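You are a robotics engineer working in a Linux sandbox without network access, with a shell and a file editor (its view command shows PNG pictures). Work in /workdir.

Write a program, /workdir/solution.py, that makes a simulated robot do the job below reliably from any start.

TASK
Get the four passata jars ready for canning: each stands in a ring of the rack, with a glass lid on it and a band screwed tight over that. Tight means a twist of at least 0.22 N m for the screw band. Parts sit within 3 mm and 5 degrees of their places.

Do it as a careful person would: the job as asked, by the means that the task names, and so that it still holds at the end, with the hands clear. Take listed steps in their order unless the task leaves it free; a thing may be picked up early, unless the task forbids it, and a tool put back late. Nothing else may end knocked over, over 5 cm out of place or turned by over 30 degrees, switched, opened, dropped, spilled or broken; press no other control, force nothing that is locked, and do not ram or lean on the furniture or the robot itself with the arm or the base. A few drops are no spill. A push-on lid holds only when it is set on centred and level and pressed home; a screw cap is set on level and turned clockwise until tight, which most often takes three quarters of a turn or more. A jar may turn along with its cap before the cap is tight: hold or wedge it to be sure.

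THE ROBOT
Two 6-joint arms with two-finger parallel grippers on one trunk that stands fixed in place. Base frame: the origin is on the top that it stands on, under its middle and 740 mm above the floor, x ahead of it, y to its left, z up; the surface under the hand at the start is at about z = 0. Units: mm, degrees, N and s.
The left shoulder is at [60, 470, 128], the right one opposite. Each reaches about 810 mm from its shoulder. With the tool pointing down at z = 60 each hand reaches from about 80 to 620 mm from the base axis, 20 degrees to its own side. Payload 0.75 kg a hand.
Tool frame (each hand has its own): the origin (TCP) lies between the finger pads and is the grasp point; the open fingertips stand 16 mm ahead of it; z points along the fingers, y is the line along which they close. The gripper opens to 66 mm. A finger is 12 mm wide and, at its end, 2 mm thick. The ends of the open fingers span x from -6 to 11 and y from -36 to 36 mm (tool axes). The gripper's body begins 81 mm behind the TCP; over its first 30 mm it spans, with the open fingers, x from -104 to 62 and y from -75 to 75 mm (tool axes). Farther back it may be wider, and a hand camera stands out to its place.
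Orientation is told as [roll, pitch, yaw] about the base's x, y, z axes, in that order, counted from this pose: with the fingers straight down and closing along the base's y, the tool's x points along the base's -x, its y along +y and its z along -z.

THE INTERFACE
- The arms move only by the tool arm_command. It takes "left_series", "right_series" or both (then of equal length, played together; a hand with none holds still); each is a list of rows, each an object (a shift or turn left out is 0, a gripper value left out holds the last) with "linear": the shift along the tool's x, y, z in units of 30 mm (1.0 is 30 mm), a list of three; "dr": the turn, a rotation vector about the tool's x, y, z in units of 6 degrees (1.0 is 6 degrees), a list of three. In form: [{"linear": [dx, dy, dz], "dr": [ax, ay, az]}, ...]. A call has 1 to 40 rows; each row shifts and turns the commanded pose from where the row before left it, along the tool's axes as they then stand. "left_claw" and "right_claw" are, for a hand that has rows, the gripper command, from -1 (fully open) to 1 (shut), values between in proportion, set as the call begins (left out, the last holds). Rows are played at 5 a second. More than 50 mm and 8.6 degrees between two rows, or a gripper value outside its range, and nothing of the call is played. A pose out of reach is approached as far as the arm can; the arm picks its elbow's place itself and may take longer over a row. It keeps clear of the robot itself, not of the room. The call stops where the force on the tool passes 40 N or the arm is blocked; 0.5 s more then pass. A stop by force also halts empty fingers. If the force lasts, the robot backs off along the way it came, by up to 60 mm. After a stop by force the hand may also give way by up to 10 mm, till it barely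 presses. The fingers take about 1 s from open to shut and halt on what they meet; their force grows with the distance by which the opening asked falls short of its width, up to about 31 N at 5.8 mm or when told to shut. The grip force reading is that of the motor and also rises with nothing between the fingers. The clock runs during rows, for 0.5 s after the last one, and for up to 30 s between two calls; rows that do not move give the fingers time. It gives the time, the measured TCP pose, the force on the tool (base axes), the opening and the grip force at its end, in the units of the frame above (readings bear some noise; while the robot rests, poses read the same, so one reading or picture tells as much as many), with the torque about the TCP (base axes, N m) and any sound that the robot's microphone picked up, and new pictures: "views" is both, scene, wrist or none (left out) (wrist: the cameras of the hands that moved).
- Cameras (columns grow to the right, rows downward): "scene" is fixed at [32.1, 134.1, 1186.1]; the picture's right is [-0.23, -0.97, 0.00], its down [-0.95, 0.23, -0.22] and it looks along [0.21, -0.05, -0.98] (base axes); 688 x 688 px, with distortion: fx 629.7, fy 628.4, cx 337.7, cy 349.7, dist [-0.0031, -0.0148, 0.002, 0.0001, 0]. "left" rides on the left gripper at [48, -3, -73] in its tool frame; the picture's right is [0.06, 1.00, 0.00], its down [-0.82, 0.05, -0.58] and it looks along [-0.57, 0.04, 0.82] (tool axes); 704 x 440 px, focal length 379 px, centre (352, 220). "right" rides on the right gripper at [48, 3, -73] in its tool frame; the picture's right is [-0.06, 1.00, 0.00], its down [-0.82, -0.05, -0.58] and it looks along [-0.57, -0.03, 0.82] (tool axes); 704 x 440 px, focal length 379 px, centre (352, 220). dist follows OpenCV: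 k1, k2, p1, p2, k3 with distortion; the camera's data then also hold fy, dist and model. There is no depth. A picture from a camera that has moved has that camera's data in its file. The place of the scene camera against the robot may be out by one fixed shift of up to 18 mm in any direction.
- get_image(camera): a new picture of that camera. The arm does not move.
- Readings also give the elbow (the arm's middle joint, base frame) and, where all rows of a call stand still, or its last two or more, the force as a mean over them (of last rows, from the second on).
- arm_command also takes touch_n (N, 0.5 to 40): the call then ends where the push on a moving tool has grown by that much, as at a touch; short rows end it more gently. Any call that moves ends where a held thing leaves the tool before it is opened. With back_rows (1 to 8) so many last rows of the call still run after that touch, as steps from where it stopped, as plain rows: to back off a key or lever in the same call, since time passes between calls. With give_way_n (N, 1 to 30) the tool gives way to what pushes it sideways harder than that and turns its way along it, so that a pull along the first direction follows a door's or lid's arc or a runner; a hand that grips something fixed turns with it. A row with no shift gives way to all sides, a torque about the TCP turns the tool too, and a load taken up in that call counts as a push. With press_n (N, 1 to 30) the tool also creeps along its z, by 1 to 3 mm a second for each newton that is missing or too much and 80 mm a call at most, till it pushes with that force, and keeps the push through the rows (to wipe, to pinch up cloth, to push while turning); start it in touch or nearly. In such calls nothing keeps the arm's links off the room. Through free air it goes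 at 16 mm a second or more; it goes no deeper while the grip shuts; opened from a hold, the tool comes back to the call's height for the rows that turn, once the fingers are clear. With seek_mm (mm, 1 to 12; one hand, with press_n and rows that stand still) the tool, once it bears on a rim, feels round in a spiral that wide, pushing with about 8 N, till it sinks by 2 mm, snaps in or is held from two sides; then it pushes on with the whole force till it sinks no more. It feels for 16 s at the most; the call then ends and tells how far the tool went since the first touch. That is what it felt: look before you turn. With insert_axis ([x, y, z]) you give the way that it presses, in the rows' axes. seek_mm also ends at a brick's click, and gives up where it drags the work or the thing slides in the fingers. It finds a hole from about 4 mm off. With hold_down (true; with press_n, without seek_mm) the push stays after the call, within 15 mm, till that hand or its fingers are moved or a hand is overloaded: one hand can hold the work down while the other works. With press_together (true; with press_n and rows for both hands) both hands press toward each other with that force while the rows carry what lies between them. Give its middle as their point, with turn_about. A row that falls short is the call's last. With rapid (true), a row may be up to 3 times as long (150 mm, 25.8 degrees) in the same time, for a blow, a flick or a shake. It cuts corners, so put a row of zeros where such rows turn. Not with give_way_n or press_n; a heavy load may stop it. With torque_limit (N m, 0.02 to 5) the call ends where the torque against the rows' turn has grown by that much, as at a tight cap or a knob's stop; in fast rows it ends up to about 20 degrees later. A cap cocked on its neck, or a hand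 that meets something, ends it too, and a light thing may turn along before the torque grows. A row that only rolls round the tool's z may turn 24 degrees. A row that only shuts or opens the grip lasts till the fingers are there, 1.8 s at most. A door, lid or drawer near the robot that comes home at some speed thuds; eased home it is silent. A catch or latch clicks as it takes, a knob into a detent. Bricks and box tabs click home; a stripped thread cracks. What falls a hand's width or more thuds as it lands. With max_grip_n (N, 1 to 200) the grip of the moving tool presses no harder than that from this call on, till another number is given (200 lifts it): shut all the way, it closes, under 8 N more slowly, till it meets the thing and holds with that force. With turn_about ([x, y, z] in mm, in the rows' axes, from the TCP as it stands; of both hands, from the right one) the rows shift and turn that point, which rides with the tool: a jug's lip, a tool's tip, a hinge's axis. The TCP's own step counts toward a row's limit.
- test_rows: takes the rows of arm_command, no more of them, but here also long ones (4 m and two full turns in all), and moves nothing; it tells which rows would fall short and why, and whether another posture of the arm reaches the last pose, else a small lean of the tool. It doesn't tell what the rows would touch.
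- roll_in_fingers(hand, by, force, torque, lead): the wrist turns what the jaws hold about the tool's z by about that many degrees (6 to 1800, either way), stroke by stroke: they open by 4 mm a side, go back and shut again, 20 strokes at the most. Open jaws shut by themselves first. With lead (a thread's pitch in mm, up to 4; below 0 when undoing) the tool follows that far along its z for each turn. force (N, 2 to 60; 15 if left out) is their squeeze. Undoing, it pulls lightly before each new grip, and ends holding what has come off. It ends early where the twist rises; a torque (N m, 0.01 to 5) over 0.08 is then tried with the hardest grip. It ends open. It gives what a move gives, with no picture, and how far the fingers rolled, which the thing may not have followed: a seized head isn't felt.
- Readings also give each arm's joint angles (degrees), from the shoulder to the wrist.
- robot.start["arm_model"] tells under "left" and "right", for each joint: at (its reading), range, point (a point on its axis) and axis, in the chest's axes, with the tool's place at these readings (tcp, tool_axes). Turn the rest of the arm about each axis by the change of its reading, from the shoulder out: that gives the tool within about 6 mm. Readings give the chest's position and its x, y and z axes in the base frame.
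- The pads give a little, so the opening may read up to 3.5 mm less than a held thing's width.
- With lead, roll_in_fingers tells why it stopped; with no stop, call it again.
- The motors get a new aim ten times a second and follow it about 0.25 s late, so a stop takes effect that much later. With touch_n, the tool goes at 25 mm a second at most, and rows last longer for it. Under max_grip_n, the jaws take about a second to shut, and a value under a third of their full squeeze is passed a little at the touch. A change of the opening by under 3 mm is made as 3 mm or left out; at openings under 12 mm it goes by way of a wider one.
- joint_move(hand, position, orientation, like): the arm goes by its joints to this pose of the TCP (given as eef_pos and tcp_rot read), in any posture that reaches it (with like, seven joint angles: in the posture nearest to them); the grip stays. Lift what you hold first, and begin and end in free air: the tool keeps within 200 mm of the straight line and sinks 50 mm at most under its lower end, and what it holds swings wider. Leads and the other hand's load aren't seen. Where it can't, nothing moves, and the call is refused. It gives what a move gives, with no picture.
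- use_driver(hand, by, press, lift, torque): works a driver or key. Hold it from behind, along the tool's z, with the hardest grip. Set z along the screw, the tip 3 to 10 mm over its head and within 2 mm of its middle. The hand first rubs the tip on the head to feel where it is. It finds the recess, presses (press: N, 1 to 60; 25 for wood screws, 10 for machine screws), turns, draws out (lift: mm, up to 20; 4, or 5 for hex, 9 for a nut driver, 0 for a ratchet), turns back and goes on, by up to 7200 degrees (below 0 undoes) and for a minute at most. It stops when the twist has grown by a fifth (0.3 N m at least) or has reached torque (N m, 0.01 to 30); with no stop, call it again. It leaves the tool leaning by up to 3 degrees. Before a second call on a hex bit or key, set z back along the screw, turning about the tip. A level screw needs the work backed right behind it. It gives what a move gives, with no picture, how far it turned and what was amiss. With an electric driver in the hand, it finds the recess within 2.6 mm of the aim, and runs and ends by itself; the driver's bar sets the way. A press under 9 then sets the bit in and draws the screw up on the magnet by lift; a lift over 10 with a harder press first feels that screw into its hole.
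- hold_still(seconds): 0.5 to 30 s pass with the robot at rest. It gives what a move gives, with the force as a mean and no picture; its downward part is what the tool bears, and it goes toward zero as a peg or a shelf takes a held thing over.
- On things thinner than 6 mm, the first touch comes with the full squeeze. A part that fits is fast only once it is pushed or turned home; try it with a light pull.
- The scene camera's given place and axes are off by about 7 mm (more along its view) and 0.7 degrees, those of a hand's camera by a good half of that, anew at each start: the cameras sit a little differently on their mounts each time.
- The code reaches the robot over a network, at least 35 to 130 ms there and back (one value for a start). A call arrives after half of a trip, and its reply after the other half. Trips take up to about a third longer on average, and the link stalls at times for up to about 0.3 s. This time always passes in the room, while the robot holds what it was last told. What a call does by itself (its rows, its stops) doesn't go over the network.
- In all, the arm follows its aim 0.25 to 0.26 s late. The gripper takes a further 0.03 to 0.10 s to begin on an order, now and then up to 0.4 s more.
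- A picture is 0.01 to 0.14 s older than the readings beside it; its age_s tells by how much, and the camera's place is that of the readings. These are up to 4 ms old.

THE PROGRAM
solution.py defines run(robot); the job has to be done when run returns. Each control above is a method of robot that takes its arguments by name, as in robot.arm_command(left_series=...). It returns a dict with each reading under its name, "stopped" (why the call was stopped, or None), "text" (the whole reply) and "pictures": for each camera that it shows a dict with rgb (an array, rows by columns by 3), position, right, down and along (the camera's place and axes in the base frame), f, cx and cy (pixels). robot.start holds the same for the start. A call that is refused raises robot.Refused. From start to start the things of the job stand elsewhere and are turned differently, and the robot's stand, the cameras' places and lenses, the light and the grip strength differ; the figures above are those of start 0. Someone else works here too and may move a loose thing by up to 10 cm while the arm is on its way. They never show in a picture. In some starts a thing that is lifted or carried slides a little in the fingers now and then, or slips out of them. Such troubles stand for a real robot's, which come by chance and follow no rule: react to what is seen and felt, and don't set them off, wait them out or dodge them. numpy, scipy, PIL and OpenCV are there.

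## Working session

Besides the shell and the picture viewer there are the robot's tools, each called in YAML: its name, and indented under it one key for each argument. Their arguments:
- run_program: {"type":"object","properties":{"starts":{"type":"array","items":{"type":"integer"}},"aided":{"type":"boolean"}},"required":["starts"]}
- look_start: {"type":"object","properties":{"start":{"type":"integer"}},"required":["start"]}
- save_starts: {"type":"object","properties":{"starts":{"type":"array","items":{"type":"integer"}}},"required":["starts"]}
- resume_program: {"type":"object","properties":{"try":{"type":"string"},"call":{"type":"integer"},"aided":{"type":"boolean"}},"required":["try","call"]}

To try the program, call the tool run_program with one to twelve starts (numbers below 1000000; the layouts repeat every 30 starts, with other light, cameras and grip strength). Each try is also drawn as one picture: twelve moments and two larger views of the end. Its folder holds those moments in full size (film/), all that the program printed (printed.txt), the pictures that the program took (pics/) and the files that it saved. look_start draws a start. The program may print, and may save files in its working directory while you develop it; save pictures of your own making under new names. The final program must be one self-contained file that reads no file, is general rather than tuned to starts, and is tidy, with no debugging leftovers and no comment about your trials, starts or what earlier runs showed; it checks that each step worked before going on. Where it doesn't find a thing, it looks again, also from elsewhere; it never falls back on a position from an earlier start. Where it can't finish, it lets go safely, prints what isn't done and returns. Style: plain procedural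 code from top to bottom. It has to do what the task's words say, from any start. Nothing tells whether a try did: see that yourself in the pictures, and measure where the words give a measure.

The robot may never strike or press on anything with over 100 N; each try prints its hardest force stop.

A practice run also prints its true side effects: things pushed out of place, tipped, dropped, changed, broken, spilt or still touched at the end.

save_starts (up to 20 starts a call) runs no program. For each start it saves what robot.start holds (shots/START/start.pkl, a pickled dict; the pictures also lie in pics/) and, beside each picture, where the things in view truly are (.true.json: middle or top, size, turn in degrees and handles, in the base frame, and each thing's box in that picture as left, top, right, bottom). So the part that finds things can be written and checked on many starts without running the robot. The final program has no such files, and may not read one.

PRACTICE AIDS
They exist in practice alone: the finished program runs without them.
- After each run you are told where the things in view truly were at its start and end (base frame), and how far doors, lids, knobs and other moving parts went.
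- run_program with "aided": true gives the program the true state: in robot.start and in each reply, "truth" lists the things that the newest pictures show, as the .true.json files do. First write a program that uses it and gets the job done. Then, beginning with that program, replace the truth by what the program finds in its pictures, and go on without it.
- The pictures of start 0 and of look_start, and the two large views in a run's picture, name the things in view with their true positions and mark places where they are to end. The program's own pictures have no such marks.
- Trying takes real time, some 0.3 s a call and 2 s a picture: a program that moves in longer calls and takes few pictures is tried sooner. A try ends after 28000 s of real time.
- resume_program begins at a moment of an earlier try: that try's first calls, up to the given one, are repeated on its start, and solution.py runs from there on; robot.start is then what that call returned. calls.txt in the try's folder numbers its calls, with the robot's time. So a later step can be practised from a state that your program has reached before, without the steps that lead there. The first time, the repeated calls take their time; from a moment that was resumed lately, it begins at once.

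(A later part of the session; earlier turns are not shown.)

```bash
cd /workdir; cat src/p5_space.py src/p6_survey.py
```

```text
# ---------------------------------------------------------------- keeping clear

def hand_outline(opening):
    """Points on the hull of a hand in its tool frame: fingers, slide, camera, motor and wrist."""
    g = opening / 2
    corners = [((-4, 8), (g + 3,), (16,)), ((-11, 11), (g + 11,), (0,)), ((-18, 18), (g + 20,), (-20,)),
               ((-27, 27), (g + 28,), (-45,)), ((-22, 22), (40, 78), (-75, -102)), ((61,), (10,), (-75, -95)),
               ((-116, -80), (24,), (-97, -138)), ((-42, 25), (25,), (-100, -145)), ((-30, 30), (30,), (-190, -230))]
    return np.array([(x, side * y, z) for xs, ys, zs in corners for x in xs for y in ys for z in zs
                     for side in (-1, 1)], float)


def hand_points(arm, P, R):
    """The hull of the hand, and of what it holds, at a pose."""
    points = hand_outline(arm.opening)
    if arm.held is not None:
        rim = circle(PART_RADIUS, 8) @ levelled(FINGERS_DOWN, arm.held.axis)
        points = np.vstack([points, arm.held.top - arm.held.part.height * arm.held.axis + rim])
    return P + points @ R.T


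def clearance(points, columns):
    """Least distance of points from upright cylinders, given as rows of x, y, radius and height."""
    aside = length(points[:, None, :2] - columns[:, :2]) - columns[:, 2]
    above = points[:, 2:] - columns[:, 3]
    return (np.hypot(np.maximum(aside, 0), np.maximum(above, 0)) + np.minimum(np.maximum(aside, above), 0)).min()


def slope_columns(foot_points):
    """Cylinders that cover the leaflet, which leans back from its foot."""
    return [(x + back, y, 22, min(2.3 * back + 20, 270)) for x, y in foot_points for back in (22, 50, 80, 115, 155)]


def other_parts(table, part):
    """The parts that stand on the table, without this one and what lies on or under it."""
    return [p for p in table.parts if not p.lifted and (part is None or length((p.place - part.place)[:2]) > 20)]


def obstacles(table, but=None):
    """What the hands keep off: the robot's mast and bases, the leaflet, the rack and the parts."""
    columns = [(0, 0, 54, 45), (0, 0, 36, 110), (-25, 0, 32, 250), (-70, 0, 45, 900)]
    for y in (-470, 470):
        columns += [(60, y, 104, 12), (60, y, 68, 170)]
    if table.surveys == 0:
        return np.array(columns + [(0, 0, 2000, 150)] + slope_columns((440, y) for y in range(-280, 420, 40)))
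    columns += table.backdrop
    columns += [(*part.place[:2], PART_RADIUS, part.place[2]) for part in other_parts(table, but)]
    columns += [(*table.rack[:2], RACK_RADIUS + 5, 63)]
    return np.array(columns, float)


def path_clearance(arm, path, columns):
    return min(clearance(hand_points(arm, *tool_pose(arm, q)), columns) for q in path)


def raised(arm, q, z):
    """The same pose of the tool at least this high, drawn in towards the shoulder as far as the reach asks."""
    P, R = tool_pose(arm, q)
    if P[2] >= z:
        return q
    for draw in np.arange(0, 0.5, 0.03):
        high = joints_for(arm, at_height(P + draw * (arm.shoulder - P), z), R)
        if high is not None:
            return high
    return q


def levelled(R, axis):
    """The nearest turn of the tool in which an axis that rides with it is upright."""
    return Rotation.align_vectors([UP], [R @ axis])[0].as_matrix() @ R


def kept_level(arm, q):
    """Joint positions near q in which what the hand holds stays upright."""
    P, R = tool_pose(arm, q)
    level = None if arm.held is None else joints_for(arm, P, levelled(R, arm.held.axis))
    return q if level is None or abs(level - q).max() > 1 else level


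def travel(arm, goal, columns):
    """Goes to joint positions above the height of a jar, by the lowest way that keeps clear."""
    enough = min(22.0, path_clearance(arm, [arm.q, goal], columns) - 2)
    P, R = tool_pose(arm)
    lowest = BAND_ON + 18 + P[2] - hand_points(arm, P, R)[:, 2].min()
    near = length(tool_pose(arm, goal)[0] - P) < 30
    ways = []
    for z in [0] * int(near) + list(np.arange(lowest, 400, 35)):
        corners = [arm.q, raised(arm, arm.q, z), raised(arm, goal, z), goal]
        legs = [joint_path(arm, a, b, 45 if arm.held is None else 30) for a, b in zip(corners, corners[1:]) if a is not b]
        path = [kept_level(arm, q) for leg in legs for q in leg][:-1] + [goal]
        ways.append((path_clearance(arm, path, columns), path))
        if ways[-1][0] >= enough:
            break
    move(arm, max(ways, key=lambda way: way[0])[1])


def pose_beside(arm, bearing, reach, z, roll=0.0, lean=0.0):
    """Joint positions with the tool at a bearing from the shoulder; bearings count towards the other arm."""
    P = at_height(arm.shoulder + about_z(arm.sign * bearing)[:, 0] * reach, z)
    return joints_for(arm, P, hand_axes(arm, P, arm.sign * roll, lean))


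def resting_pose(arm):
    return pose_beside(arm, -15 * DEG, 230, 280)


def park(arm, table):
    if abs(arm.q - resting_pose(arm)).max() > 5 * DEG:
        travel(arm, resting_pose(arm), obstacles(table))


def poses_facing(arm, table, target):
    """Joint positions from which the hand's camera looks at a point, all round it and in all turns."""
    columns = obstacles(table)
    sight = np.array([-np.sin(22 * DEG), 0, np.cos(22 * DEG)])
    poses = []
    for bearing in np.arange(0, 360, 30) * DEG:
        for slant, distance in ((8, 290), (24, 310), (38, 350), (48, 420)):
            ray = about_z(bearing) @ about_y(slant * DEG) @ -UP
            level = Rotation.align_vectors([ray], [FINGERS_DOWN @ sight])[0].as_matrix() @ FINGERS_DOWN
            for spin in np.arange(0, 360, 40) * DEG:
                R = turn_matrix(ray * spin) @ level
                P = target - ray * distance - R @ arm.lens
                q = joints_for(arm, P, R)
                if q is not None and abs(q[3]) < 45 * DEG and q[4] > 20 * DEG and q[2] > 35 * DEG \
                        and clearance(hand_points(arm, P, R), columns) > 25:
                    poses.append(q)
    return poses


def joint_distance(a, b):
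    return length((a - b) * [3, 2, 2, 2, 2, 0.6])


def views_of(arm, table, target, count):
    """Yields pictures of a point: the first from near the present pose, the others from as far apart as can be."""
    poses, visited = poses_facing(arm, table, target), []
    while poses and len(visited) < count:
        novelty = [min(joint_distance(q, v) for v in visited) if visited else -joint_distance(q, arm.q) for q in poses]
        visited.append(poses.pop(int(np.argmax(novelty))))
        travel(arm, visited[-1], obstacles(table))
        yield hand_view(arm)


# ---------------------------------------------------------------- calibration

def sighting_miss(arm, q, seen, rack, yaw):
    """How far a sighting of the rack differs from what the arm's model gives, in units of its accuracy."""
    position, axes = camera_pose(arm, q)
    turn = turn_vector(axes @ seen.axes @ about_z(-yaw))
    return np.r_[(position + axes @ seen.middle - rack) / 0.3, np.r_[turn[:2], wrapped(turn[2], np.pi / 2)] / (0.08 * DEG)]


def fit_arms(arms, table, sightings):
    """Fits the errors of both arms and the place of the rack to the sightings. Returns each one's miss."""
    def misses(values):
        for arm, error in zip(arms, values[3:].reshape(len(arms), -1)):
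            arm.error = error * ERROR_SPREAD
        table.rack, table.yaw = at_height(values, 0), values[2] * DEG
        return np.concatenate([sighting_miss(*s, table.rack, table.yaw) for s in sightings] + [values[3:]])

    start = np.concatenate([table.rack[:2], [table.yaw / DEG]] + [arm.error / ERROR_SPREAD for arm in arms])
    fit = least_squares(misses, start, max_nfev=12)
    return length(misses(fit.x)[:6 * len(sightings)].reshape(-1, 6))


def find_rack(arms, table):
    """Looks over the table until the rack's holes are seen."""
    for bearing in (55, 35, 75):
        for arm in arms:
            travel(arm, pose_beside(arm, bearing * DEG, 330, 280), obstacles(table))
            view = hand_view(arm)
            for near in rack_candidates(view):
                seen = see_rack(view, near, 0.0)
                if seen is not None:
                    axes = view.axes @ seen.axes
                    table.rack = at_height(view.position + view.axes @ seen.middle, 0)
                    table.yaw = np.arctan2(axes[1, 0], axes[0, 0])
                    return arm
            park(arm, table)
    raise Trouble('the rack was not found')


def sight_rack(arm, table):
    """Seven sightings of the rack from differing poses."""
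    sightings = []
    for view in views_of(arm, table, table.rack, 11):
        seen = see_rack(view, table.rack, table.yaw)
        if seen is not None:
            sightings.append((arm, arm.q, seen))
        if len(sightings) == 7:
            break
    park(arm, table)
    return sightings


def calibrate(arms, table):
    """Finds how each arm and its camera differ from their readings, and where the rack stands."""
    for _ in range(3):
        first = find_rack(arms, table)
        sightings = [s for arm in sorted(arms, key=lambda a: a is not first) for s in sight_rack(arm, table)]
        while all(sum(s[0] is arm for s in sightings) >= 5 for arm in arms):
            misses = fit_arms(arms, table, sightings)
            if misses.max() < 6:
                return
            del sightings[int(np.argmax(misses))]
        for arm in arms:
            arm.error = np.zeros(len(ERROR_SPREAD))
    raise Trouble('the arms could not be calibrated on the rack')


# ---------------------------------------------------------------- the survey

TABLE_LOW, TABLE_HIGH = np.array([-120.0, -750]), np.array([700.0, 750])


def sweep(arm, table, shift):
    """Pictures of all the table that the arm reaches, from two arcs round its shoulder."""
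    outer = [pose_beside(arm, (b + shift) * DEG, 400, 400, 150 * DEG, -25 * DEG) for b in range(96, -31, -21)]
    inner = [pose_beside(arm, (b + shift) * DEG, 200, 330) for b in range(-95, 102, 28)]
    views = []
    for q in inner + outer:
        if q is not None and path_clearance(arm, [q], obstacles(table)) > 20:
            travel(arm, q, obstacles(table))
            views.append(hand_view(arm))
    park(arm, table)
    return views


def covered_share(views, grid):
    """For points on a level plane, how far the pictures agree that something bright lies there."""
    bright, bare = np.zeros((2, *grid.shape[:2]))
    for view in views:
        pixels, steep = project(view, grid), length((grid - view.position)[..., :2]) < 1.3 * view.position[2]
        bright += steep * sample(plate_likeness(view), pixels)
        bare += steep * sample(table_likeness(colours(view)), pixels)
    return bright / (bright + 3 * bare + 0.3)


def find_backdrop(views, table):
    """Cylinders that cover the leaflet behind the rack."""
    grid = plane_grid((380, -430), (660, 430), 0, 4)
    paper = (covered_share(views, grid) > 0.6) & (length(grid - table.rack) > RACK_RADIUS + 12)
    paper = cv2.morphologyEx(paper.astype(np.uint8), cv2.MORPH_OPEN, np.ones((13, 15), np.uint8))
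    return slope_columns(grid[paper[:, j].argmax(), j, :2] for j in range(0, grid.shape[1], 5) if paper[:, j].any())


def missing_parts(table):
    """How many parts of each kind are not accounted for. A jar goes by the kind of its topmost piece."""
    jars = [part.kind for part in table.parts if part.stage != 'loose']
    loose = [part.kind for part in table.parts if part.stage == 'loose']
    return {'jar': 4 - len(jars), 'lid': 4 - loose.count('lid') - jars.count('lid') - jars.count('band'),
            'band': 4 - loose.count('band') - jars.count('band')}


def survey(arms, table):
    """Finds the jars, lids and bands that are not yet known, and what stands in the way."""
    views, missing = [], missing_parts(table)
    for shift in (0, 10, -7):
        for arm in arms:
            views += sweep(arm, table, shift)
        table.backdrop = find_backdrop(views, table)
        taken = table.backdrop + [(*table.rack[:2], RACK_RADIUS, 120)] + [(*p.place[:2], 35, 120) for p in table.parts]
        found = [part for part in spot_parts(views, TABLE_LOW, TABLE_HIGH) if clearance(part.place[None], np.array(taken)) > 5]
        found = [part for kind, count in missing.items() for part in [p for p in found if p.kind == kind][:count]]
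        if sum(part.score > 0.6 for part in found) == sum(missing.values()):
            break
    table.parts += found
    table.surveys += 1
    for part in table.parts:
        part.setbacks = 0
```

```bash
cd /workdir; cat src/p7_carry.py
```

```text
# ---------------------------------------------------------------- finding a part again

def measure(view, part):
    """Corrects the place of a part from a close picture. Returns its fit, or None where it isn't there."""
    fit = fit_part(view, part.kind, part.place, level_shifts(24))
    if fit.share < 0.8 and part.place[2] > part.height + 50:
        tipped = [fit_part(view, part.kind, part.place + z * UP, level_shifts(9), UP, level_shifts(4) * 7 * DEG)
                  for z in (0, 7)]
        fit = max([fit] + tipped, key=lambda fit: fit.share)
    if fit.share < 0.6 or abs(fit.top[2] - part.place[2]) > 12:
        return None
    part.place = fit.top
    return fit


def recognise(table, part, views, low, high):
    """Where these pictures agree that a lost part stands, apart from the known ones; None if nowhere."""
    known = np.array(table.backdrop + [(0, 0, 60, 200)] + [(*p.place[:2], 35, 200) for p in other_parts(table, part)])
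    topmost = (part.kind, part.place[2] - HEIGHTS[part.kind])
    for kind, floor in (topmost, (part.kind if part.stage == 'loose' else 'jar', 0)):
        for found in spot_parts(views, low, high, floor):
            if found.kind == kind and found.score > 1.1 and clearance(found.place[None], known) > 0:
                return found.place if part.stage == 'loose' else at_height(found.place, part.height)
    return None


def find_again(arms, table, part):
    """Looks for a part that is not where it was: round that place from several sides, then all over the table."""
    nearest = min(arms, key=lambda arm: length(arm.shoulder - part.place))
    views, place = [], None
    for view in views_of(nearest, table, at_height(part.place, part.place[2] / 2 + 30), 6):
        views.append(view)
        if len(views) >= 3:
            place = recognise(table, part, views, part.place[:2] - 200, part.place[:2] + 200)
        if place is not None:
            break
    park(nearest, table)
    for shift in (5, -4):
        if place is None:
            views += [view for arm in arms for view in sweep(arm, table, shift)]
            place = recognise(table, part, views, TABLE_LOW, TABLE_HIGH)
    if place is None:
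        table.parts = [p for p in table.parts if p is not part]
    else:
        part.place = place


# ---------------------------------------------------------------- planning grips

LEANS = np.array([0, 8, -8, 16, -16, 24, -24, 32]) * DEG

# Where the fingers take a part: the openings that it gives, how far under its top, how far ahead of the TCP.
HOLDS = {'jar': SimpleNamespace(narrowest=43.0, widest=50.0, under=8.0, ahead=5.0),
         'body': SimpleNamespace(narrowest=51.0, widest=58.0, under=46.0, ahead=5.0),
         'lid': SimpleNamespace(narrowest=41.0, widest=47.5, under=5.5, ahead=10.5),
         'lid on a jar': SimpleNamespace(narrowest=41.0, widest=45.4, under=3.5, ahead=10.5),
         'band': SimpleNamespace(narrowest=49.5, widest=56.0, under=10.0, ahead=8.0)}


def hold_for(part):
    """How a part is carried: a jar whose lid or band is still loose goes by its body."""
    if part.stage in ('lidded', 'banded'):
        return HOLDS['body']
    return HOLDS['lid on a jar' if part.kind == 'lid' and part.place[2] > 50 else part.kind]


def grip_point(hold, top, R):
    """Where the TCP stands when the hand, turned so, has a part with this top between its fingers."""
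    return top - hold.under * UP - R @ [1, 0, hold.ahead + 8 * abs(R[2, 0])]


def look_point(top, R):
    """Where the TCP stands for a close look at a part."""
    return top + R @ [6, 0, -50]


def side_points(top, R):
    """Where the TCP stands for a look, past what it holds, at the place where that is to go."""
    return [top + R @ [8, side, -back] for back in (68, 115) for side in (85, -85)]


def reaches(arm, P, R):
    """Whether a pose is in reach with some way to spare."""
    q = joints_for(arm, P, R)
    return q is not None and 29 * DEG < q[2] < 162 * DEG and q[4] > 15 * DEG and abs(q[5]) < 160 * DEG


def stance(arm, hold, top, lean, columns, rise, placing=False):
    """The best turn of the hand for having a part at a place, and how much room it leaves; None if there is none."""
    options = []
    for roll in np.arange(-150, 151, 15) * DEG:
        R = hand_axes(arm, top, roll, lean)
        P = grip_point(hold, top, R)
        looks = side_points(top, R) if placing else [look_point(top, R)]
        hull = hand_outline(66) @ R.T
        if reaches(arm, P, R) and reaches(arm, P + rise * UP, R) \
                and any(reaches(arm, p, R) and clearance(p + hull, columns) > 12 for p in looks):
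            room = clearance(np.vstack([P + hull, P + rise * UP + hull]), columns)
            options.append(SimpleNamespace(axes=R, room=room, merit=min(room, 22) - abs(roll)))
    return max(options, key=lambda option: option.merit, default=None)


def plan_carry(arms, table, part, top, rise, onto=None):
    """The arm, and the turns of its hand at both ends, that bring a part's top to a place; None if none does."""
    plans = []
    for lean in LEANS:
        for arm in arms:
            if all(plan.merit < 22 - 25 * abs(lean) for plan in plans):
                take = stance(arm, hold_for(part), part.place, lean, obstacles(table, part), 25)
                put = take and stance(arm, hold_for(part), top, lean, obstacles(table, onto or part), rise, True)
                if put and min(take.room, put.room) > 4:
                    plans.append(SimpleNamespace(arm=arm, part=part, top=top, take=take.axes, put=put.axes,
                                                 merit=min(take.merit, put.merit) - 25 * abs(lean)))
    return max(plans, key=lambda plan: plan.merit, default=None)


def free_spots(table, part):
    """Places on the table where a part could stand, and the room round each."""
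    spots = plane_grid((40, -440), (470, 440), 0, 15).reshape(-1, 3)
    columns = np.vstack([obstacles(table, part)] + table.taken)
    room = (length(spots[:, None, :2] - columns[:, :2]) - columns[:, 2]).min(axis=1) - PART_RADIUS
    return spots[room > 12], room[room > 12]


# ---------------------------------------------------------------- taking and putting down

def go_to(arm, table, P, R):
    goal = joints_for(arm, P, R)
    if goal is None:
        raise Trouble('the %s arm cannot reach %s' % (arm.name, np.round(P)))
    travel(arm, goal, obstacles(table))


def look_at(arm, part):
    """Measures a part from where the hand is."""
    fit = measure(hand_view(arm), part)
    if fit is None:
        raise Trouble('a %s is not where it was' % part.kind, part)
    return fit


def approach(arms, arm, table, part, R):
    """Brings a hand over a part, with the other hand out of the way, and measures the part."""
    park(arms[arm is arms[0]], table)
    go_to(arm, table, look_point(part.place, R), R)
    return look_at(arm, part)


def in_finger_plane(R, axis):
    """An axis in the tool's frame, as the shut fingers leave it."""
    along = R.T @ axis * [1, 0, 1]
    return along / length(along)


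def grip(arm, part, hold, R):
    """Closes the fingers on the part under the hand, after a last look, and makes sure that they have it."""
    step_to(arm, part.place - 20 * R[:, 2], R)
    fit = look_at(arm, part)
    settle(arm, grip_point(hold, part.place, R), R, 1.2, 8)
    set_fingers(arm, 0)
    if not hold.narrowest < arm.gap < hold.widest:
        let_go(arm)
        raise Trouble('the fingers missed a %s' % part.kind, part)
    P, R = tool_pose(arm)
    arm.held = SimpleNamespace(part=part, hold=hold, width=arm.gap, top=R.T @ (part.place - P) * [1, 0, 1],
                               axis=in_finger_plane(R, fit.axis if length(fit.axis[:2]) > 3 * DEG else UP))


def lift(arm, by):
    arm.held.part.lifted = True
    arm.load = 0.0 if arm.held.part.stage == 'loose' else 3.0
    move(arm, line_path(arm, tool_pose(arm)[0] + by * UP, speed=10))


def let_go(arm):
    """Takes the push off, opens the fingers and draws the hand back clear of the part."""
    P, R = tool_pose(arm)
    back = 30
    if arm.held is not None:
        arm.held.part.place, arm.held.part.lifted = P + R @ arm.held.top, False
        back = max(back, 26 - arm.held.top[2])
    arm.held, arm.load = None, 0.0
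    move(arm, [arm.q])
    set_fingers(arm, 66)
    move(arm, line_path(arm, P - back * R[:, 2], R, 12))


def take(arms, table, plan):
    approach(arms, plan.arm, table, plan.part, plan.take)
    grip(plan.arm, plan.part, hold_for(plan.part), plan.take)
    lift(plan.arm, 25)


def check_hold(arm, view):
    """Measures how the held part lies in the fingers, since it may have slid or tipped."""
    held, (P, R) = arm.held, tool_pose(arm)
    if arm.gap < held.width - 8:
        raise Trouble('a %s slipped out of the fingers' % held.part.kind)
    slides = plane_grid((-5, -4), (5.5, 12.5), 0, 1).reshape(-1, 3) @ R.T[[0, 2, 1]]
    tips = np.outer(np.arange(-32, 33, 4) * DEG, R[:, 1])
    fit = fit_part(view, held.part.kind, P + R @ held.top, slides, R @ held.axis, tips)
    top = R.T @ (fit.top - P)
    if fit.share > 0.7 and abs(top[1]) < 2.5 and top[2] < 14:
        held.top, held.axis = top, in_finger_plane(R, fit.axis)


def held_pose(arm, top, R):
    """The pose of the tool, turned about as R, that has the held part upright with its top at a place."""
    R = levelled(R, arm.held.axis)
    return top - R @ arm.held.top, R


def look_past(arm, table, top, R):
    """Yields pictures of the place where the held part is to go, from either side of it."""
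    R = levelled(R, arm.held.axis)
    here = tool_pose(arm)[0]
    for point in sorted(side_points(top, R), key=lambda p: length(p - here) + 10 * length(p - top)):
        if joints_for(arm, point, R) is not None and clearance(hand_points(arm, point, R), obstacles(table)) > 5:
            go_to(arm, table, point, R)
            view = hand_view(arm)
            check_hold(arm, view)
            yield view


def lower(arm, top, R, rise):
    """Lowers the held part, which hangs over a place, until it bears on something or tips.

    Returns how far over the place its top then stands, and the level part of its axis."""
    move(arm, line_path(arm, *held_pose(arm, top + (rise + 40) * UP, R)))
    step_to(arm, *held_pose(arm, top + (rise + 21) * UP, R))
    check_hold(arm, hand_view(arm))
    goal, R = held_pose(arm, top, R)
    step_to(arm, goal + (rise + 14) * UP, R, 4)
    for height in (rise + 7, rise):
        step_to(arm, goal + height * UP, speed=4)
    for height in np.linspace(rise, -6, int(rise / 14) + 2)[1:]:
        moved = follow(arm, line_path(arm, goal + height * UP, speed=4))
        check_hold(arm, hand_view(arm))
        P, R = tool_pose(arm)
        over, leaning = (P + R @ arm.held.top - top)[2], at_height(R @ arm.held.axis, 0)
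        if not moved or over > height + 7 or length(leaning) > 6 * DEG:
            break
    return over, leaning


def put_on_table(arm, table, spot, R):
    """Stands the held part on the table, where the spot is seen to be bare."""
    part, top = arm.held.part, at_height(spot, arm.held.part.height)
    for view in look_past(arm, table, top, R):
        if any(p.score > 0.6 and length(p.place[:2] - spot[:2]) < 54 for p in spot_parts([view], spot[:2] - 90, spot[:2] + 90)):
            table.taken.append((*spot[:2], 60, 0))
            raise Trouble('something stands on the spot')
        break
    go_to(arm, table, *held_pose(arm, top + 68 * UP, R))
    if lower(arm, top, R, 24)[0] > 8:
        table.taken.append((*spot[:2], 60, 0))
        raise Trouble('something lies on the spot')
    let_go(arm)
    part.place[2] = part.height
```

```bash
cd /workdir; cat src/p8_job.py src/p9_run.py
```

```text
# ---------------------------------------------------------------- the job

STROKE = 280 * DEG
TIGHT_TWIST = 0.33
SEATED = {'lid': LID_ON, 'band': BAND_ON}


def turning_axes(arm, top):
    """The hand upright, wound back for a whole clockwise stroke."""
    return hand_axes(arm, top, -STROKE / 2)


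def screwing_arm(arms, table, jar, spot):
    """The arm that can screw a band down on a jar at this spot, or None."""
    arm, top = min(arms, key=lambda arm: length(arm.shoulder - spot)), at_height(spot, BAND_DOWN)
    turns = [hand_axes(arm, top, roll) for roll in np.linspace(-STROKE / 2, STROKE / 2, 15)]
    swept = np.vstack([top + hand_outline(66) @ R.T for R in turns])
    fits = all(reaches(arm, top + z * UP, turns[0]) for z in (0, 65)) and clearance(swept, obstacles(table, jar)) > 14
    return arm if fits else None


def plan_meeting(arms, table, jar, spot):
    """Where a jar from this spot can hang in one hand while the other takes its body from the side, or None."""
    upper = min(arms, key=lambda arm: length(arm.shoulder - spot))
    holder, columns = arms[upper is arms[0]], obstacles(table, jar)
    for height in range(45, 190, 20):
        for draw in (0, 0.1, 0.2):
            top = at_height(spot + draw * (upper.shoulder - spot), BAND_DOWN + height)
            foot = np.vstack([at_height(p, height) + circle(PART_RADIUS, 8) for p in (top, (top + spot) / 2)])
            if not reaches(upper, top, turning_axes(upper, top)) or clearance(foot, columns) < 18:
                continue
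            for swing in np.array([0, 12, -12, 24, -24]) * DEG:
                R = hand_axes(holder, top, swing, 95 * DEG)
                path = [joints_for(holder, top + R @ [0, 0, -back] - 61 * UP, R) for back in (150, 100, 50, 0)]
                if all(q is not None and q[4] < -25 * DEG and q[2] > 35 * DEG for q in path) \
                        and path_clearance(holder, path, columns) > 22:
                    return SimpleNamespace(upper=upper, holder=holder, top=top, axes=R, waiting=path[0])
    return None


def loose_plan(arms, table, jar, spot, kind):
    """The best plan for bringing a loose lid or band onto a jar at this spot, or None."""
    top = at_height(spot, SEATED[kind])
    loose = [part for part in table.parts if part.kind == kind and part.stage == 'loose']
    plans = (plan_carry(arms, table, part, top, 70, jar) for part in sorted(loose, key=lambda p: length(p.place - top)))
    return next((plan for plan in plans if plan), None)


def workable(arms, table, jar, spot):
    """Whether all that is left to do to a jar can be done with it standing at this spot."""
    wanted = {'open': ('lid', 'band'), 'placed': ('lid', 'band'), 'lidded': ('band',)}.get(jar.stage, ())
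    return screwing_arm(arms, table, jar, spot) and plan_meeting(arms, table, jar, spot) \
        and all(loose_plan(arms, table, jar, spot, kind) for kind in wanted)


def bring_to_station(arms, table, jar):
    """Carries a jar to a free spot between the arms, if possible one from which it may wander a little."""
    spots, room = free_spots(table, jar)
    reach = np.sort([length((spots - arm.shoulder)[:, :2]) for arm in arms], axis=0)
    cost = reach[1] + 2 * np.maximum(reach[0] - 490, 0) - 2 * np.minimum(room, 45)
    for play_round in (circle(9, 4), np.zeros((1, 3))):
        for spot in spots[np.argsort(cost)][:150]:
            plan = all(workable(arms, table, jar, spot + off) for off in play_round) \
                and plan_carry(arms, table, jar, at_height(spot, jar.height), 65)
            if plan:
                take(arms, table, plan)
                put_on_table(plan.arm, table, spot, plan.put)
                jar.stage = 'placed' if jar.stage == 'open' else jar.stage
                return
    raise Trouble('there is no spot to work on a jar')


def lay_on(arm, table, jar, R):
    """Brings the held lid or band down onto a jar. Where it catches on the rim, it is tried a little aside."""
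    kind, aside = arm.held.part.kind, np.zeros(3)
    for attempt in range(5):
        if not any(measure(view, jar) for view in look_past(arm, table, at_height(jar.place, SEATED[kind]), R)):
            raise Trouble('a jar is not where it was', jar)
        over, leaning = lower(arm, jar.place + (SEATED[kind] - jar.height) * UP + aside, R, 14 if kind == 'lid' else 22)
        if length(leaning) > 4.5 * DEG:
            aside += leaning / length(leaning) * (1.2 if kind == 'lid' else -1.2)
        elif not -3.5 < over < 5:
            aside += R[:, 1] * 1.2 * (attempt + 1) * (-1) ** attempt
        else:
            return
        lift(arm, 45)
    raise Trouble('a %s does not go on its jar' % kind, jar)


def sits_well(fit, jar, kind):
    """Whether a measured lid or band lies level on this jar, and as low as it should."""
    return length((fit.top - jar.place)[:2]) < 15 and -4 < fit.top[2] - SEATED[kind] < 3 and length(fit.axis[:2]) < 4 * DEG


def put_on(arms, table, jar, kind):
    """Lays a lid or a band on a jar and checks how it sits. One that lies there askew is laid on anew."""
    plan = loose_plan(arms, table, jar, jar.place, kind)
    if plan is None:
        raise Trouble('no %s can be brought to a jar' % kind)
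    arm, part = plan.arm, plan.part
    if not sits_well(approach(arms, arm, table, part, plan.take), jar, kind):
        grip(arm, part, hold_for(part), plan.take)
        lift(arm, 25)
        lay_on(arm, table, jar, plan.put)
        let_go(arm)
        if not sits_well(approach(arms, arm, table, part, plan.put), jar, kind):
            raise Trouble('a %s sits askew' % kind)
    table.parts = [p for p in table.parts if p is not part]
    jar.kind, jar.place, jar.height = kind, part.place, SEATED[kind]
    jar.stage = 'lidded' if kind == 'lid' else 'banded'


def turned_path(arm, angle, sink=0.0):
    """Turns the tool clockwise about the upright axis of what it holds."""
    P, R = tool_pose(arm)
    top = P + R @ arm.held.top
    turns = [(about_z(-t * angle), t * sink) for t in np.linspace(0, 1, int(abs(angle) / (8 * DEG)) + 2)[1:]]
    path = [joints_for(arm, top + turn @ (P - top) - down * UP, turn @ R) for turn, down in turns]
    if any(q is None for q in path):
        raise Trouble('the %s wrist cannot turn further' % arm.name)
    return path


def screw_down(arms, table, jar):
    """Turns the band in whole strokes until it has sunk onto the lid, or the jar only turns along."""
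    arm = screwing_arm(arms, table, jar, jar.place)
    for stroke in range(5):
        R = turning_axes(arm, jar.place)
        approach(arms, arm, table, jar, R)
        jar.height = np.clip(jar.place[2], BAND_DOWN, BAND_ON)
        if stroke >= 3 and jar.height < BAND_DOWN + 2:
            break
        grip(arm, jar, HOLDS['band'], R)
        arm.load = -8.0
        move(arm, [arm.q])
        move(arm, turned_path(arm, STROKE, 1.5))
        let_go(arm)
    jar.stage = 'screwed'


def twist_tight(arm):
    """Turns on in small steps until the two wrists have twice felt enough twist. Returns whether they did."""
    goal, twists = arm.q.copy(), [0.0]
    while goal[5] < 150 * DEG and arm.gap > HOLDS['band'].narrowest + 1:
        goal[5] += (1.5 if twists[-1] > 0.16 else 4) * DEG
        if not follow(arm, [goal]):
            break
        twists.append(arm.twist)
        if sorted(twists)[-2] > TIGHT_TWIST:
            return True
    return False


def raised_hand_pose(arm):
    """The resting pose with the wrist bent upwards, from which the hand is brought in level."""
    return resting_pose(arm) * [1, 1, 1, 1, 0, 1] + [0, 0, 0, 0, -30 * DEG, 0]


def round_hand(arm, table):
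    """The obstacles, with a column round this arm's hand."""
    return np.vstack([obstacles(table), (*tool_pose(arm)[0][:2], 120, 600)])


def withdraw_holder(holder, upper, table):
    """Opens the level hand, draws it back from the jar and returns it to its resting pose."""
    set_fingers(holder, 66)
    P, R = tool_pose(holder)
    back = 150 - (tool_pose(upper)[0] - P) @ R[:, 2]
    if back > 10:
        move(holder, line_path(holder, P - back * R[:, 2], R, 20))
    travel(holder, raised_hand_pose(holder), round_hand(upper, table))
    swing_to(holder, resting_pose(holder))


def hold_body(holder):
    set_fingers(holder, 0)
    if not HOLDS['body'].narrowest < holder.gap < HOLDS['body'].widest:
        raise Trouble('the holding hand does not have its jar')


def tighten(arms, table, jar):
    """One hand lifts the jar by its band, the other holds its body, and the band is twisted tight."""
    meeting = plan_meeting(arms, table, jar, jar.place)
    upper, holder, R = meeting.upper, meeting.holder, turning_axes(meeting.upper, jar.place)
    approach(arms, upper, table, jar, R)
    grip(upper, jar, HOLDS['band'], R)
    spot = jar.place
    lift(upper, meeting.top[2] - spot[2])
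    settle(upper, *held_pose(upper, meeting.top, R))
    swing_to(holder, raised_hand_pose(holder))
    travel(holder, meeting.waiting, round_hand(upper, table))
    set_fingers(upper, 0)
    check_hold(upper, hand_view(upper))
    P, hanging = tool_pose(upper)
    body = P + hanging @ (upper.held.top - 61 * upper.held.axis)
    step_to(holder, body - 50 * meeting.axes[:, 2], meeting.axes, 20)
    settle(holder, body - 4 * meeting.axes[:, 2], meeting.axes)
    for attempt in range(4):
        hold_body(holder)
        if attempt:
            let_go(upper)
            go_to(upper, table, look_point(jar.place, R), R)
            look_at(upper, jar)
            grip(upper, jar, HOLDS['band'], R)
            lift(upper, 0)
        if twist_tight(upper):
            break
    else:
        raise Trouble('a band does not get tight')
    jar.stage, jar.height = 'tight', BAND_DOWN
    move(upper, [upper.q])
    withdraw_holder(holder, upper, table)
    move(upper, line_path(upper, tool_pose(upper)[0] + at_height(spot - meeting.top, 0)))
    lower(upper, at_height(spot, BAND_DOWN), tool_pose(upper)[1], 24)
    let_go(upper)
    jar.place[2] = jar.height


# ---------------------------------------------------------------- filling the rack

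def ring_top(table, ring):
    return at_height(table.rack + about_z(table.yaw) @ RING_PLACES[ring], PLATE_TOP + BAND_DOWN)


def racked_jars(table):
    return [part for part in table.parts if part.stage == 'racked']


def stands_in_ring(view, table, jar):
    """Whether a picture from afar shows that a jar is still in its ring."""
    jar.place = ring_top(table, jar.ring)
    fit = fit_part(view, 'band', jar.place, level_shifts(5))
    return fit.share > 0.5 and length(fit.top - jar.place) < 10


def rack_evidence(view, table):
    """1 where the holes in a picture lie as expected, -1 where it speaks against the rack's place, else 0."""
    dots = hole_centres(view, table.rack) - table.rack
    index = dots[length(dots) < RACK_RADIUS] @ about_z(table.yaw)[:, :2] / HOLE_PITCH
    fitting = np.sum(length(wrapped(index - 0.5, 1)) * HOLE_PITCH < 3)
    if fitting >= max(4, 0.6 * len(index)):
        return 1
    rim = project(view, at_height(table.rack, PLATE_TOP) + circle(RACK_RADIUS - 12, 60)[None])
    return -1 if len(index) - fitting >= 5 or sample(table_likeness(colours(view)), rim).sum() > 8 else 0


def follow_rack(view, table):
    """Keeps the rack's place up to date, since it may be pushed. Returns whether the picture shows where it is."""
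    for near in [table.rack] + rack_candidates(view):
        seen = see_rack(view, near, table.yaw)
        if seen is not None:
            axes, rack = view.axes @ seen.axes, at_height(view.position + view.axes @ seen.middle, 0)
            turn = wrapped(np.arctan2(axes[1, 0], axes[0, 0]) - table.yaw, np.pi / 2)
            if length(rack - table.rack) + 65 * abs(turn) > 3:
                table.rack, table.yaw = rack, table.yaw + turn
            return True
    return rack_evidence(view, table) > 0


def check_rack(arms, table):
    """Looks at the rack and the jars in it again. A jar that is not in its ring has to be put back."""
    arm, other = sorted(arms, key=lambda arm: length(arm.shoulder - table.rack))
    park(other, table)
    unseen = racked_jars(table)
    full = len(unseen) == 4
    for view in views_of(arm, table, table.rack + 15 * len(unseen) * UP, 6):
        if follow_rack(view, table) or full:
            unseen = [jar for jar in unseen if not stands_in_ring(view, table, jar)]
            if not unseen:
                return
    for jar in unseen:
        jar.stage, jar.ring = 'tight', None
    raise Trouble('the rack or a jar in it is not where it was', *unseen)


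def stand_in_ring(arms, table, jar):
    """Carries a closed jar into the free ring that is hardest to reach."""
    def reach(ring):
        return min(length(ring_top(table, ring) - arm.shoulder) for arm in arms)

    check_rack(arms, table)
    free = sorted(set(range(4)) - {part.ring for part in table.parts}, key=reach, reverse=True)
    plans = ((ring, plan_carry(arms, table, jar, ring_top(table, ring), 120)) for ring in free)
    ring, plan = next(((ring, plan) for ring, plan in plans if plan), (None, None))
    if plan is None:
        raise Trouble('no free ring can be reached')
    arm = plan.arm
    take(arms, table, plan)
    top = ring_top(table, ring)
    go_to(arm, table, *held_pose(arm, top + 120 * UP, plan.put))
    if rack_evidence(hand_view(arm), table) < 0:
        raise Trouble('the rack is not where it was')
    for aside in [np.zeros(3), *circle(3, 5)]:
        over, leaning = lower(arm, top + aside, plan.put, 42)
        if abs(over) < 4 and length(leaning) < 6 * DEG:
            break
    else:
        raise Trouble('a jar does not go into its ring')
    let_go(arm)
    approach(arms, arm, table, jar, plan.put)
    if length(jar.place - top) > 4.5:
        raise Trouble('a jar does not stand in its ring')
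    jar.stage, jar.ring = 'racked', ring


# ---------------------------------------------------------------- after a step that went wrong

def put_back(arm, table):
    """Stands what a hand carries where it came from, or else on a free spot nearby."""
    held = arm.held
    spots, room = free_spots(table, held.part)
    cost = length(spots - at_height(held.part.place, 0)) - 3 * np.minimum(room, 50)
    home = [held.part.place] if held.part.place[2] < held.part.height + 3 else []
    for spot in home + list(spots[np.argsort(cost)]):
        taken = table.taken and clearance(at_height(spot, 0)[None], np.array(table.taken)) <= 0
        put = not taken and stance(arm, held.hold, at_height(spot, held.part.height), -np.arcsin(held.axis[0]),
                                   obstacles(table), 65, True)
        if put and put.room > 4:
            put_on_table(arm, table, spot, put.axes)
            return
    raise Trouble('there is no spot to put a %s down' % held.part.kind)


def empty_hand(arm, table, lost):
    """Lets go of what a hand holds, safely. A part that has slipped out of it is added to the lost ones."""
    held = arm.held
    set_fingers(arm, 66 if held is None else 0)
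    if held is not None and arm.gap < held.width - 8:
        held.part.place, held.part.lifted = at_height(tool_pose(arm)[0], held.part.height), False
        lost.append(held.part)
        arm.held, arm.load = None, 0.0
        set_fingers(arm, 66)
    elif held is not None and held.part.lifted:
        put_back(arm, table)
    elif held is not None:
        let_go(arm)


def set_down_here(arm):
    """Lowers what a hand holds straight down until it bears on something, and lets go."""
    P = tool_pose(arm)[0]
    for z in np.arange(P[2], 0, -6):
        if not follow(arm, line_path(arm, at_height(P, z), speed=4)) or tool_pose(arm)[0][2] > z + 7:
            break
    let_go(arm)


def recover(arms, table, lost):
    """Brings both hands back to rest, empty, and looks for the lost parts. Returns whether that worked."""
    for attempt in range(6):
        try:
            for arm, other in (arms, arms[::-1]):
                if arm.q[4] < 0:
                    withdraw_holder(arm, other, table)
            for arm in sorted(arms, key=lambda arm: arm.held is not None):
                if attempt >= 4 and arm.held is not None:
                    set_down_here(arm)
                empty_hand(arm, table, lost)
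                park(arm, table)
            while lost:
                find_again(arms, table, lost[-1])
                lost.pop()
            return True
        except (Trouble, arms[0].robot.Refused) as trouble:
            print('While clearing the hands:', trouble.args[0])
    return False


# ---------------------------------------------------------------- the whole job

NEEDS = {'open': 'has no lid', 'placed': 'has no lid', 'lidded': 'has no band', 'banded': 'has a loose band',
         'screwed': 'has a band that is not tight', 'tight': 'is closed but not in the rack'}


def next_jar(table):
    """The jar to go on with: one that is begun, else the nearest to the middle; troublesome ones last."""
    jars = [part for part in table.parts if part.stage in NEEDS and part.setbacks < 6]
    return min(jars, key=lambda jar: (jar.setbacks // 3, jar.stage == 'open', length(jar.place[:2] - (150, 0))),
               default=None)


def advance(arms, table, jar):
    """Does the next step for a jar."""
    if jar.stage == 'tight':
        stand_in_ring(arms, table, jar)
    elif jar.stage == 'open' or not workable(arms, table, jar, jar.place):
        bring_to_station(arms, table, jar)
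    elif jar.stage in ('placed', 'lidded'):
        put_on(arms, table, jar, 'lid' if jar.stage == 'placed' else 'band')
    elif jar.stage == 'banded':
        screw_down(arms, table, jar)
    else:
        tighten(arms, table, jar)


def work(arms, table):
    """Does every step that can be done with the known parts, and ends with a look at the rack."""
    while (jar := next_jar(table)) is not None:
        jar.setbacks += 1
        advance(arms, table, jar)
        jar.setbacks -= 1
    check_rack(arms, table)


def report(table):
    print('%d of 4 jars stand closed in the rack.' % len(racked_jars(table)))
    for part in table.parts:
        if part.stage in NEEDS:
            print('Not done: a jar', NEEDS[part.stage])
    for kind, count in missing_parts(table).items():
        if count > 0:
            print('Not done: %d of the %ss could not be found' % (count, kind))


def run(robot):
    arms = [new_arm(robot, name) for name in ('left', 'right')]
    table = SimpleNamespace(surveys=0, parts=[], backdrop=[], taken=[], rack=None, yaw=0.0)
    lost = []
    for _ in range(40):
        if not recover(arms, table, lost):
            break
        try:
            if table.surveys == 0:
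                calibrate(arms, table)
            if next_jar(table) is None and len(racked_jars(table)) < 4:
                if table.surveys == 3:
                    break
                survey(arms, table)
            work(arms, table)
            if len(racked_jars(table)) == 4:
                break
        except (Trouble, robot.Refused) as trouble:
            print('Setback:', trouble.args[0])
            lost = list(trouble.args[1:])
    recover(arms, table, [])
    report(table)
```

```bash
cd /workdir; cat dev/harness.py dev/show.py dev/edit.py dev/crop2.py dev/pr.sh dev/data.py; ls runs
```

```text
# ================= dev harness
import pickle, time, traceback, sys
np.set_printoptions(precision=2,suppress=True,linewidth=170)
LOG=[]; ARMS=[]; DEV=SimpleNamespace(tag='',truth=[],time=0,last=None,n=0)
def note(**kw): LOG[-1].update(kw)
class Spy:
    def __init__(s,robot): s._r=robot; s.start=robot.start; s.Refused=robot.Refused; s._keep('start',{},robot.start)
    def _keep(s,name,kw,r):
        d={k:v for k,v in r.items() if k!='pictures'}
        d['pictures']={c:{a:(cv2.imencode('.png',b[...,::-1])[1] if a=='rgb' else b) for a,b in p.items()} for c,p in (r.get('pictures') or {}).items()}
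        f=sys._getframe(2); st=[]
        while f and len(st)<9: st.append(f.f_code.co_name); f=f.f_back
        d.update(call=name,n=DEV.n,kw={k:v for k,v in kw.items() if 'series' not in k},hand=kw.get('hand') or kw.get('camera') or ('left' if 'left_series' in kw else 'right'),tag=DEV.tag,stack=st,
                 arms={a.name:dict(q=a.q.copy(),error=a.error.copy(),lens=a.lens,lens_axes=a.lens_axes,bias=a.bias.copy(),load=a.load,held=a.held and a.held.part.kind,opening=a.opening) for a in ARMS})
        LOG.append(d); DEV.n+=1
        if r.get('truth'): DEV.truth=r['truth']
        if 'time' in r: DEV.time=r['time']
        if name!='get_image': DEV.last=r
        if r.get('stopped'): print('  STOP t',DEV.time,'call',DEV.n-1,st[:6],r['stopped'][:160])
        if 'out of reach' in r.get('text',''): print('  REACH t',DEV.time,'call',DEV.n-1,st[2:7],[l[-110:] for l in r['text'].split('\n') if 'out of reach' in l])
        snd=[l for l in r.get('text','').split('\n') if 'sound' in l.lower() or 'microphone' in l.lower()]
        if snd: print('  SOUND t',DEV.time,snd)
    def __getattr__(s,name):
        def call(**kw):
            r=getattr(s._r,name)(**kw); s._keep(name,kw,r); return r
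        return call
_new_arm=new_arm
def new_arm(robot,name):
    a=_new_arm(robot,name); ARMS.append(a); return a
_follow=follow
def follow(arm,path,**o):
    q0=arm.q.copy(); ok=_follow(arm,path,**o)
    prev=np.array([q0]+list(path)); d=np.diff(prev,axis=0); lead=np.zeros(6)
    for x in d: lead=np.where(abs(x)>1e-4,np.clip(x/5e-4,-1,1),lead)
    note(goal=path[-1],q=arm.q.copy(),lead=lead,dq=path[-1]-q0,tau=joint_loads(arm,path[-1])); return ok
def guarded(fn):
    def run(robot):
        try: fn(Spy(robot))
        except BaseException: traceback.print_exc(file=sys.stdout)
        finally: pickle.dump(LOG,open('log.pkl','wb'))
    return run
def truth_near(p,r=45,kinds=('jar','lid','band')):
    return [t for t in DEV.truth if any(k in t['name'] for k in kinds) and length(np.array(t['centre'][:2])-p[:2])<r]
def tstr(T): return ' | '.join('%s %s y%d t%d %s'%(t['name'].split()[-1],[int(v) for v in t['centre']],t['yaw'],t['tilt'],[int(v) for v in t['foot_top_z']]) for t in T)
import sys; sys.path.insert(0,'/workdir/dev')
from lib import *
def show(run,ns,cols=3,scale=.66,V=None,out='/tmp/m.png'):
    V=V or views(run); ims=[]
    for v in V:
        if v.d['n'] in ns:
            im=cv2.resize(bgr(v),None,fx=scale,fy=scale,interpolation=cv2.INTER_AREA); cv2.putText(im,'%d %s %s'%(v.d['n'],v.arm.name[0],v.d['stack'][1]),(5,18),0,.55,(0,255,0),2); ims.append(im)
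    while len(ims)%cols: ims.append(ims[0]*0)
    cv2.imwrite(out,np.vstack([np.hstack(ims[i:i+cols]) for i in range(0,len(ims),cols)]))
def calls(run,a,b):
    L=pickle.load(open(glob.glob(f'/workdir/runs/{run}*/log.pkl')[0],'rb'))
    for d in L[a:b]:
        h=d['hand']; A=mkarm(h,d); P=tool_pose(A,d.get('q'))[0]
        st=[s for s in d['stack'] if s not in('play','follow','move','g','run','<module>','advance','<genexpr>','hand_view')][:3]
        print(d['n'],h[0],'PIC' if d['call']=='get_image' else '',*st,P.round(1),'' if 'goal' not in d else 'miss%s'%(P-tool_pose(A,d['goal'])[0]).round(1),'' if d['call']=='get_image' else 'F%s g%s'%(d[h+'_contact_force'],d[h+'_finger_gap']))
if __name__=='__main__':
    if sys.argv[2]=='c': calls(sys.argv[1],int(sys.argv[3]),int(sys.argv[4]))
    else: show(sys.argv[1],[int(x) for x in sys.argv[2:]])
def sub(path,pairs):
    s=open(path).read()
    for a,b in pairs:
        assert s.count(a)==1,(path,a,s.count(a))
        s=s.replace(a,b)
    open(path,'w').write(s)
def between(path,start,end,new):
    s=open(path).read(); a=s.index(start); b=s.index(end,a) if end else len(s)
    open(path,'w').write(s[:a]+new+s[b:])
import sys; sys.path.insert(0,'/workdir/dev')
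from crops import *
ims=[]
for spec in sys.argv[1:]:
    run,ns=spec.split(':'); D={e['n']:e for e in dataset(run)}; R,t=framemap(run)
    for n in ns.split(','):
        e=D[int(n.rstrip('hm'))]; v=mkview(e); P=tool_pose(e['arm'])[0]
        T=[(k,np.r_[R@p[:2]+t,p[2]],tl) for k,p,tl in tops(e['truth'])]
        ref=P if n.endswith('h') or e['place'] is None else e['place']
        k,top,tl=min(T,key=lambda x:length(x[1]-ref)); ims.append(crop(v,top,label='%s %s %s t%d z%d'%(run[-2:],n,k,tl,top[2])))
sheet(ims)
#!/bin/bash
cat runs/$1*/detail.txt | sed -E 's/ \(the readings are.*//; s/; the commanded pose.*//; s/'"'"'play'"'"', '"'"'follow'"'"', '"'"'follow'"'"', //; s/ \| lid [^|]*//' | cut -c1-${2:-150}
# cache of pictures with truth from aided runs
import sys; sys.path.insert(0,'/workdir/dev')
from lib import *
import os
def dataset(run):
    f=f'/tmp/ds_{run}.pkl'
    if not os.path.exists(f):
        L=pickle.load(open(glob.glob(f'/workdir/runs/{run}*/log.pkl')[0],'rb')); out=[]
        for d in L:
            if d['call']=='get_image' and d['hand']!='scene' and d['tag'] not in('cal','survey',''):
                h=d['hand']; a=mkarm(h,d,L[-1]['arms'][h]['error'])
                out.append(dict(run=run,n=d['n'],arm=a,pic=d['pictures'][h],truth=d.get('truth',[]),stack=d['stack'],tag=d['tag'],held=d['arms'][h].get('held'),kind=d.get('kind'),place=d.get('place')))
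        pickle.dump(out,open(f,'wb'))
    return pickle.load(open(f,'rb'))
def mkview(e):
    p=dict(e['pic']); p['rgb']=cv2.imdecode(p['rgb'],1)[...,::-1]
    return new_view(p,*camera_pose(e['arm']))
if __name__=='__main__':
    from collections import Counter
    for r in sys.argv[1:]:
        D=dataset(r); print(r,len(D),Counter((e['stack'][1],e['stack'][2],e['held'],e['kind']) for e in D).most_common(30) if r==sys.argv[-1] else '')
    print(D[5]['truth'][:2])
003_start0
004_start15
004_start2
004_start4
004_start9
005_start4
006_start4
007_start4
008_start4
009_start4
010_start4
011_start4
012_start4
013_start14
013_start9
014_start1
014_start10
014_start12
014_start20
014_start3
014_start5
014_start7
014_start8
015_start13
016_start6
017_start11
017_start15
017_start17
017_start19
017_start22
017_start24
018_start23
019_start9
020_start15
020_start19
020_start24
021_start37
021_start42
021_start45
021_start47
021_start49
021_start50
```

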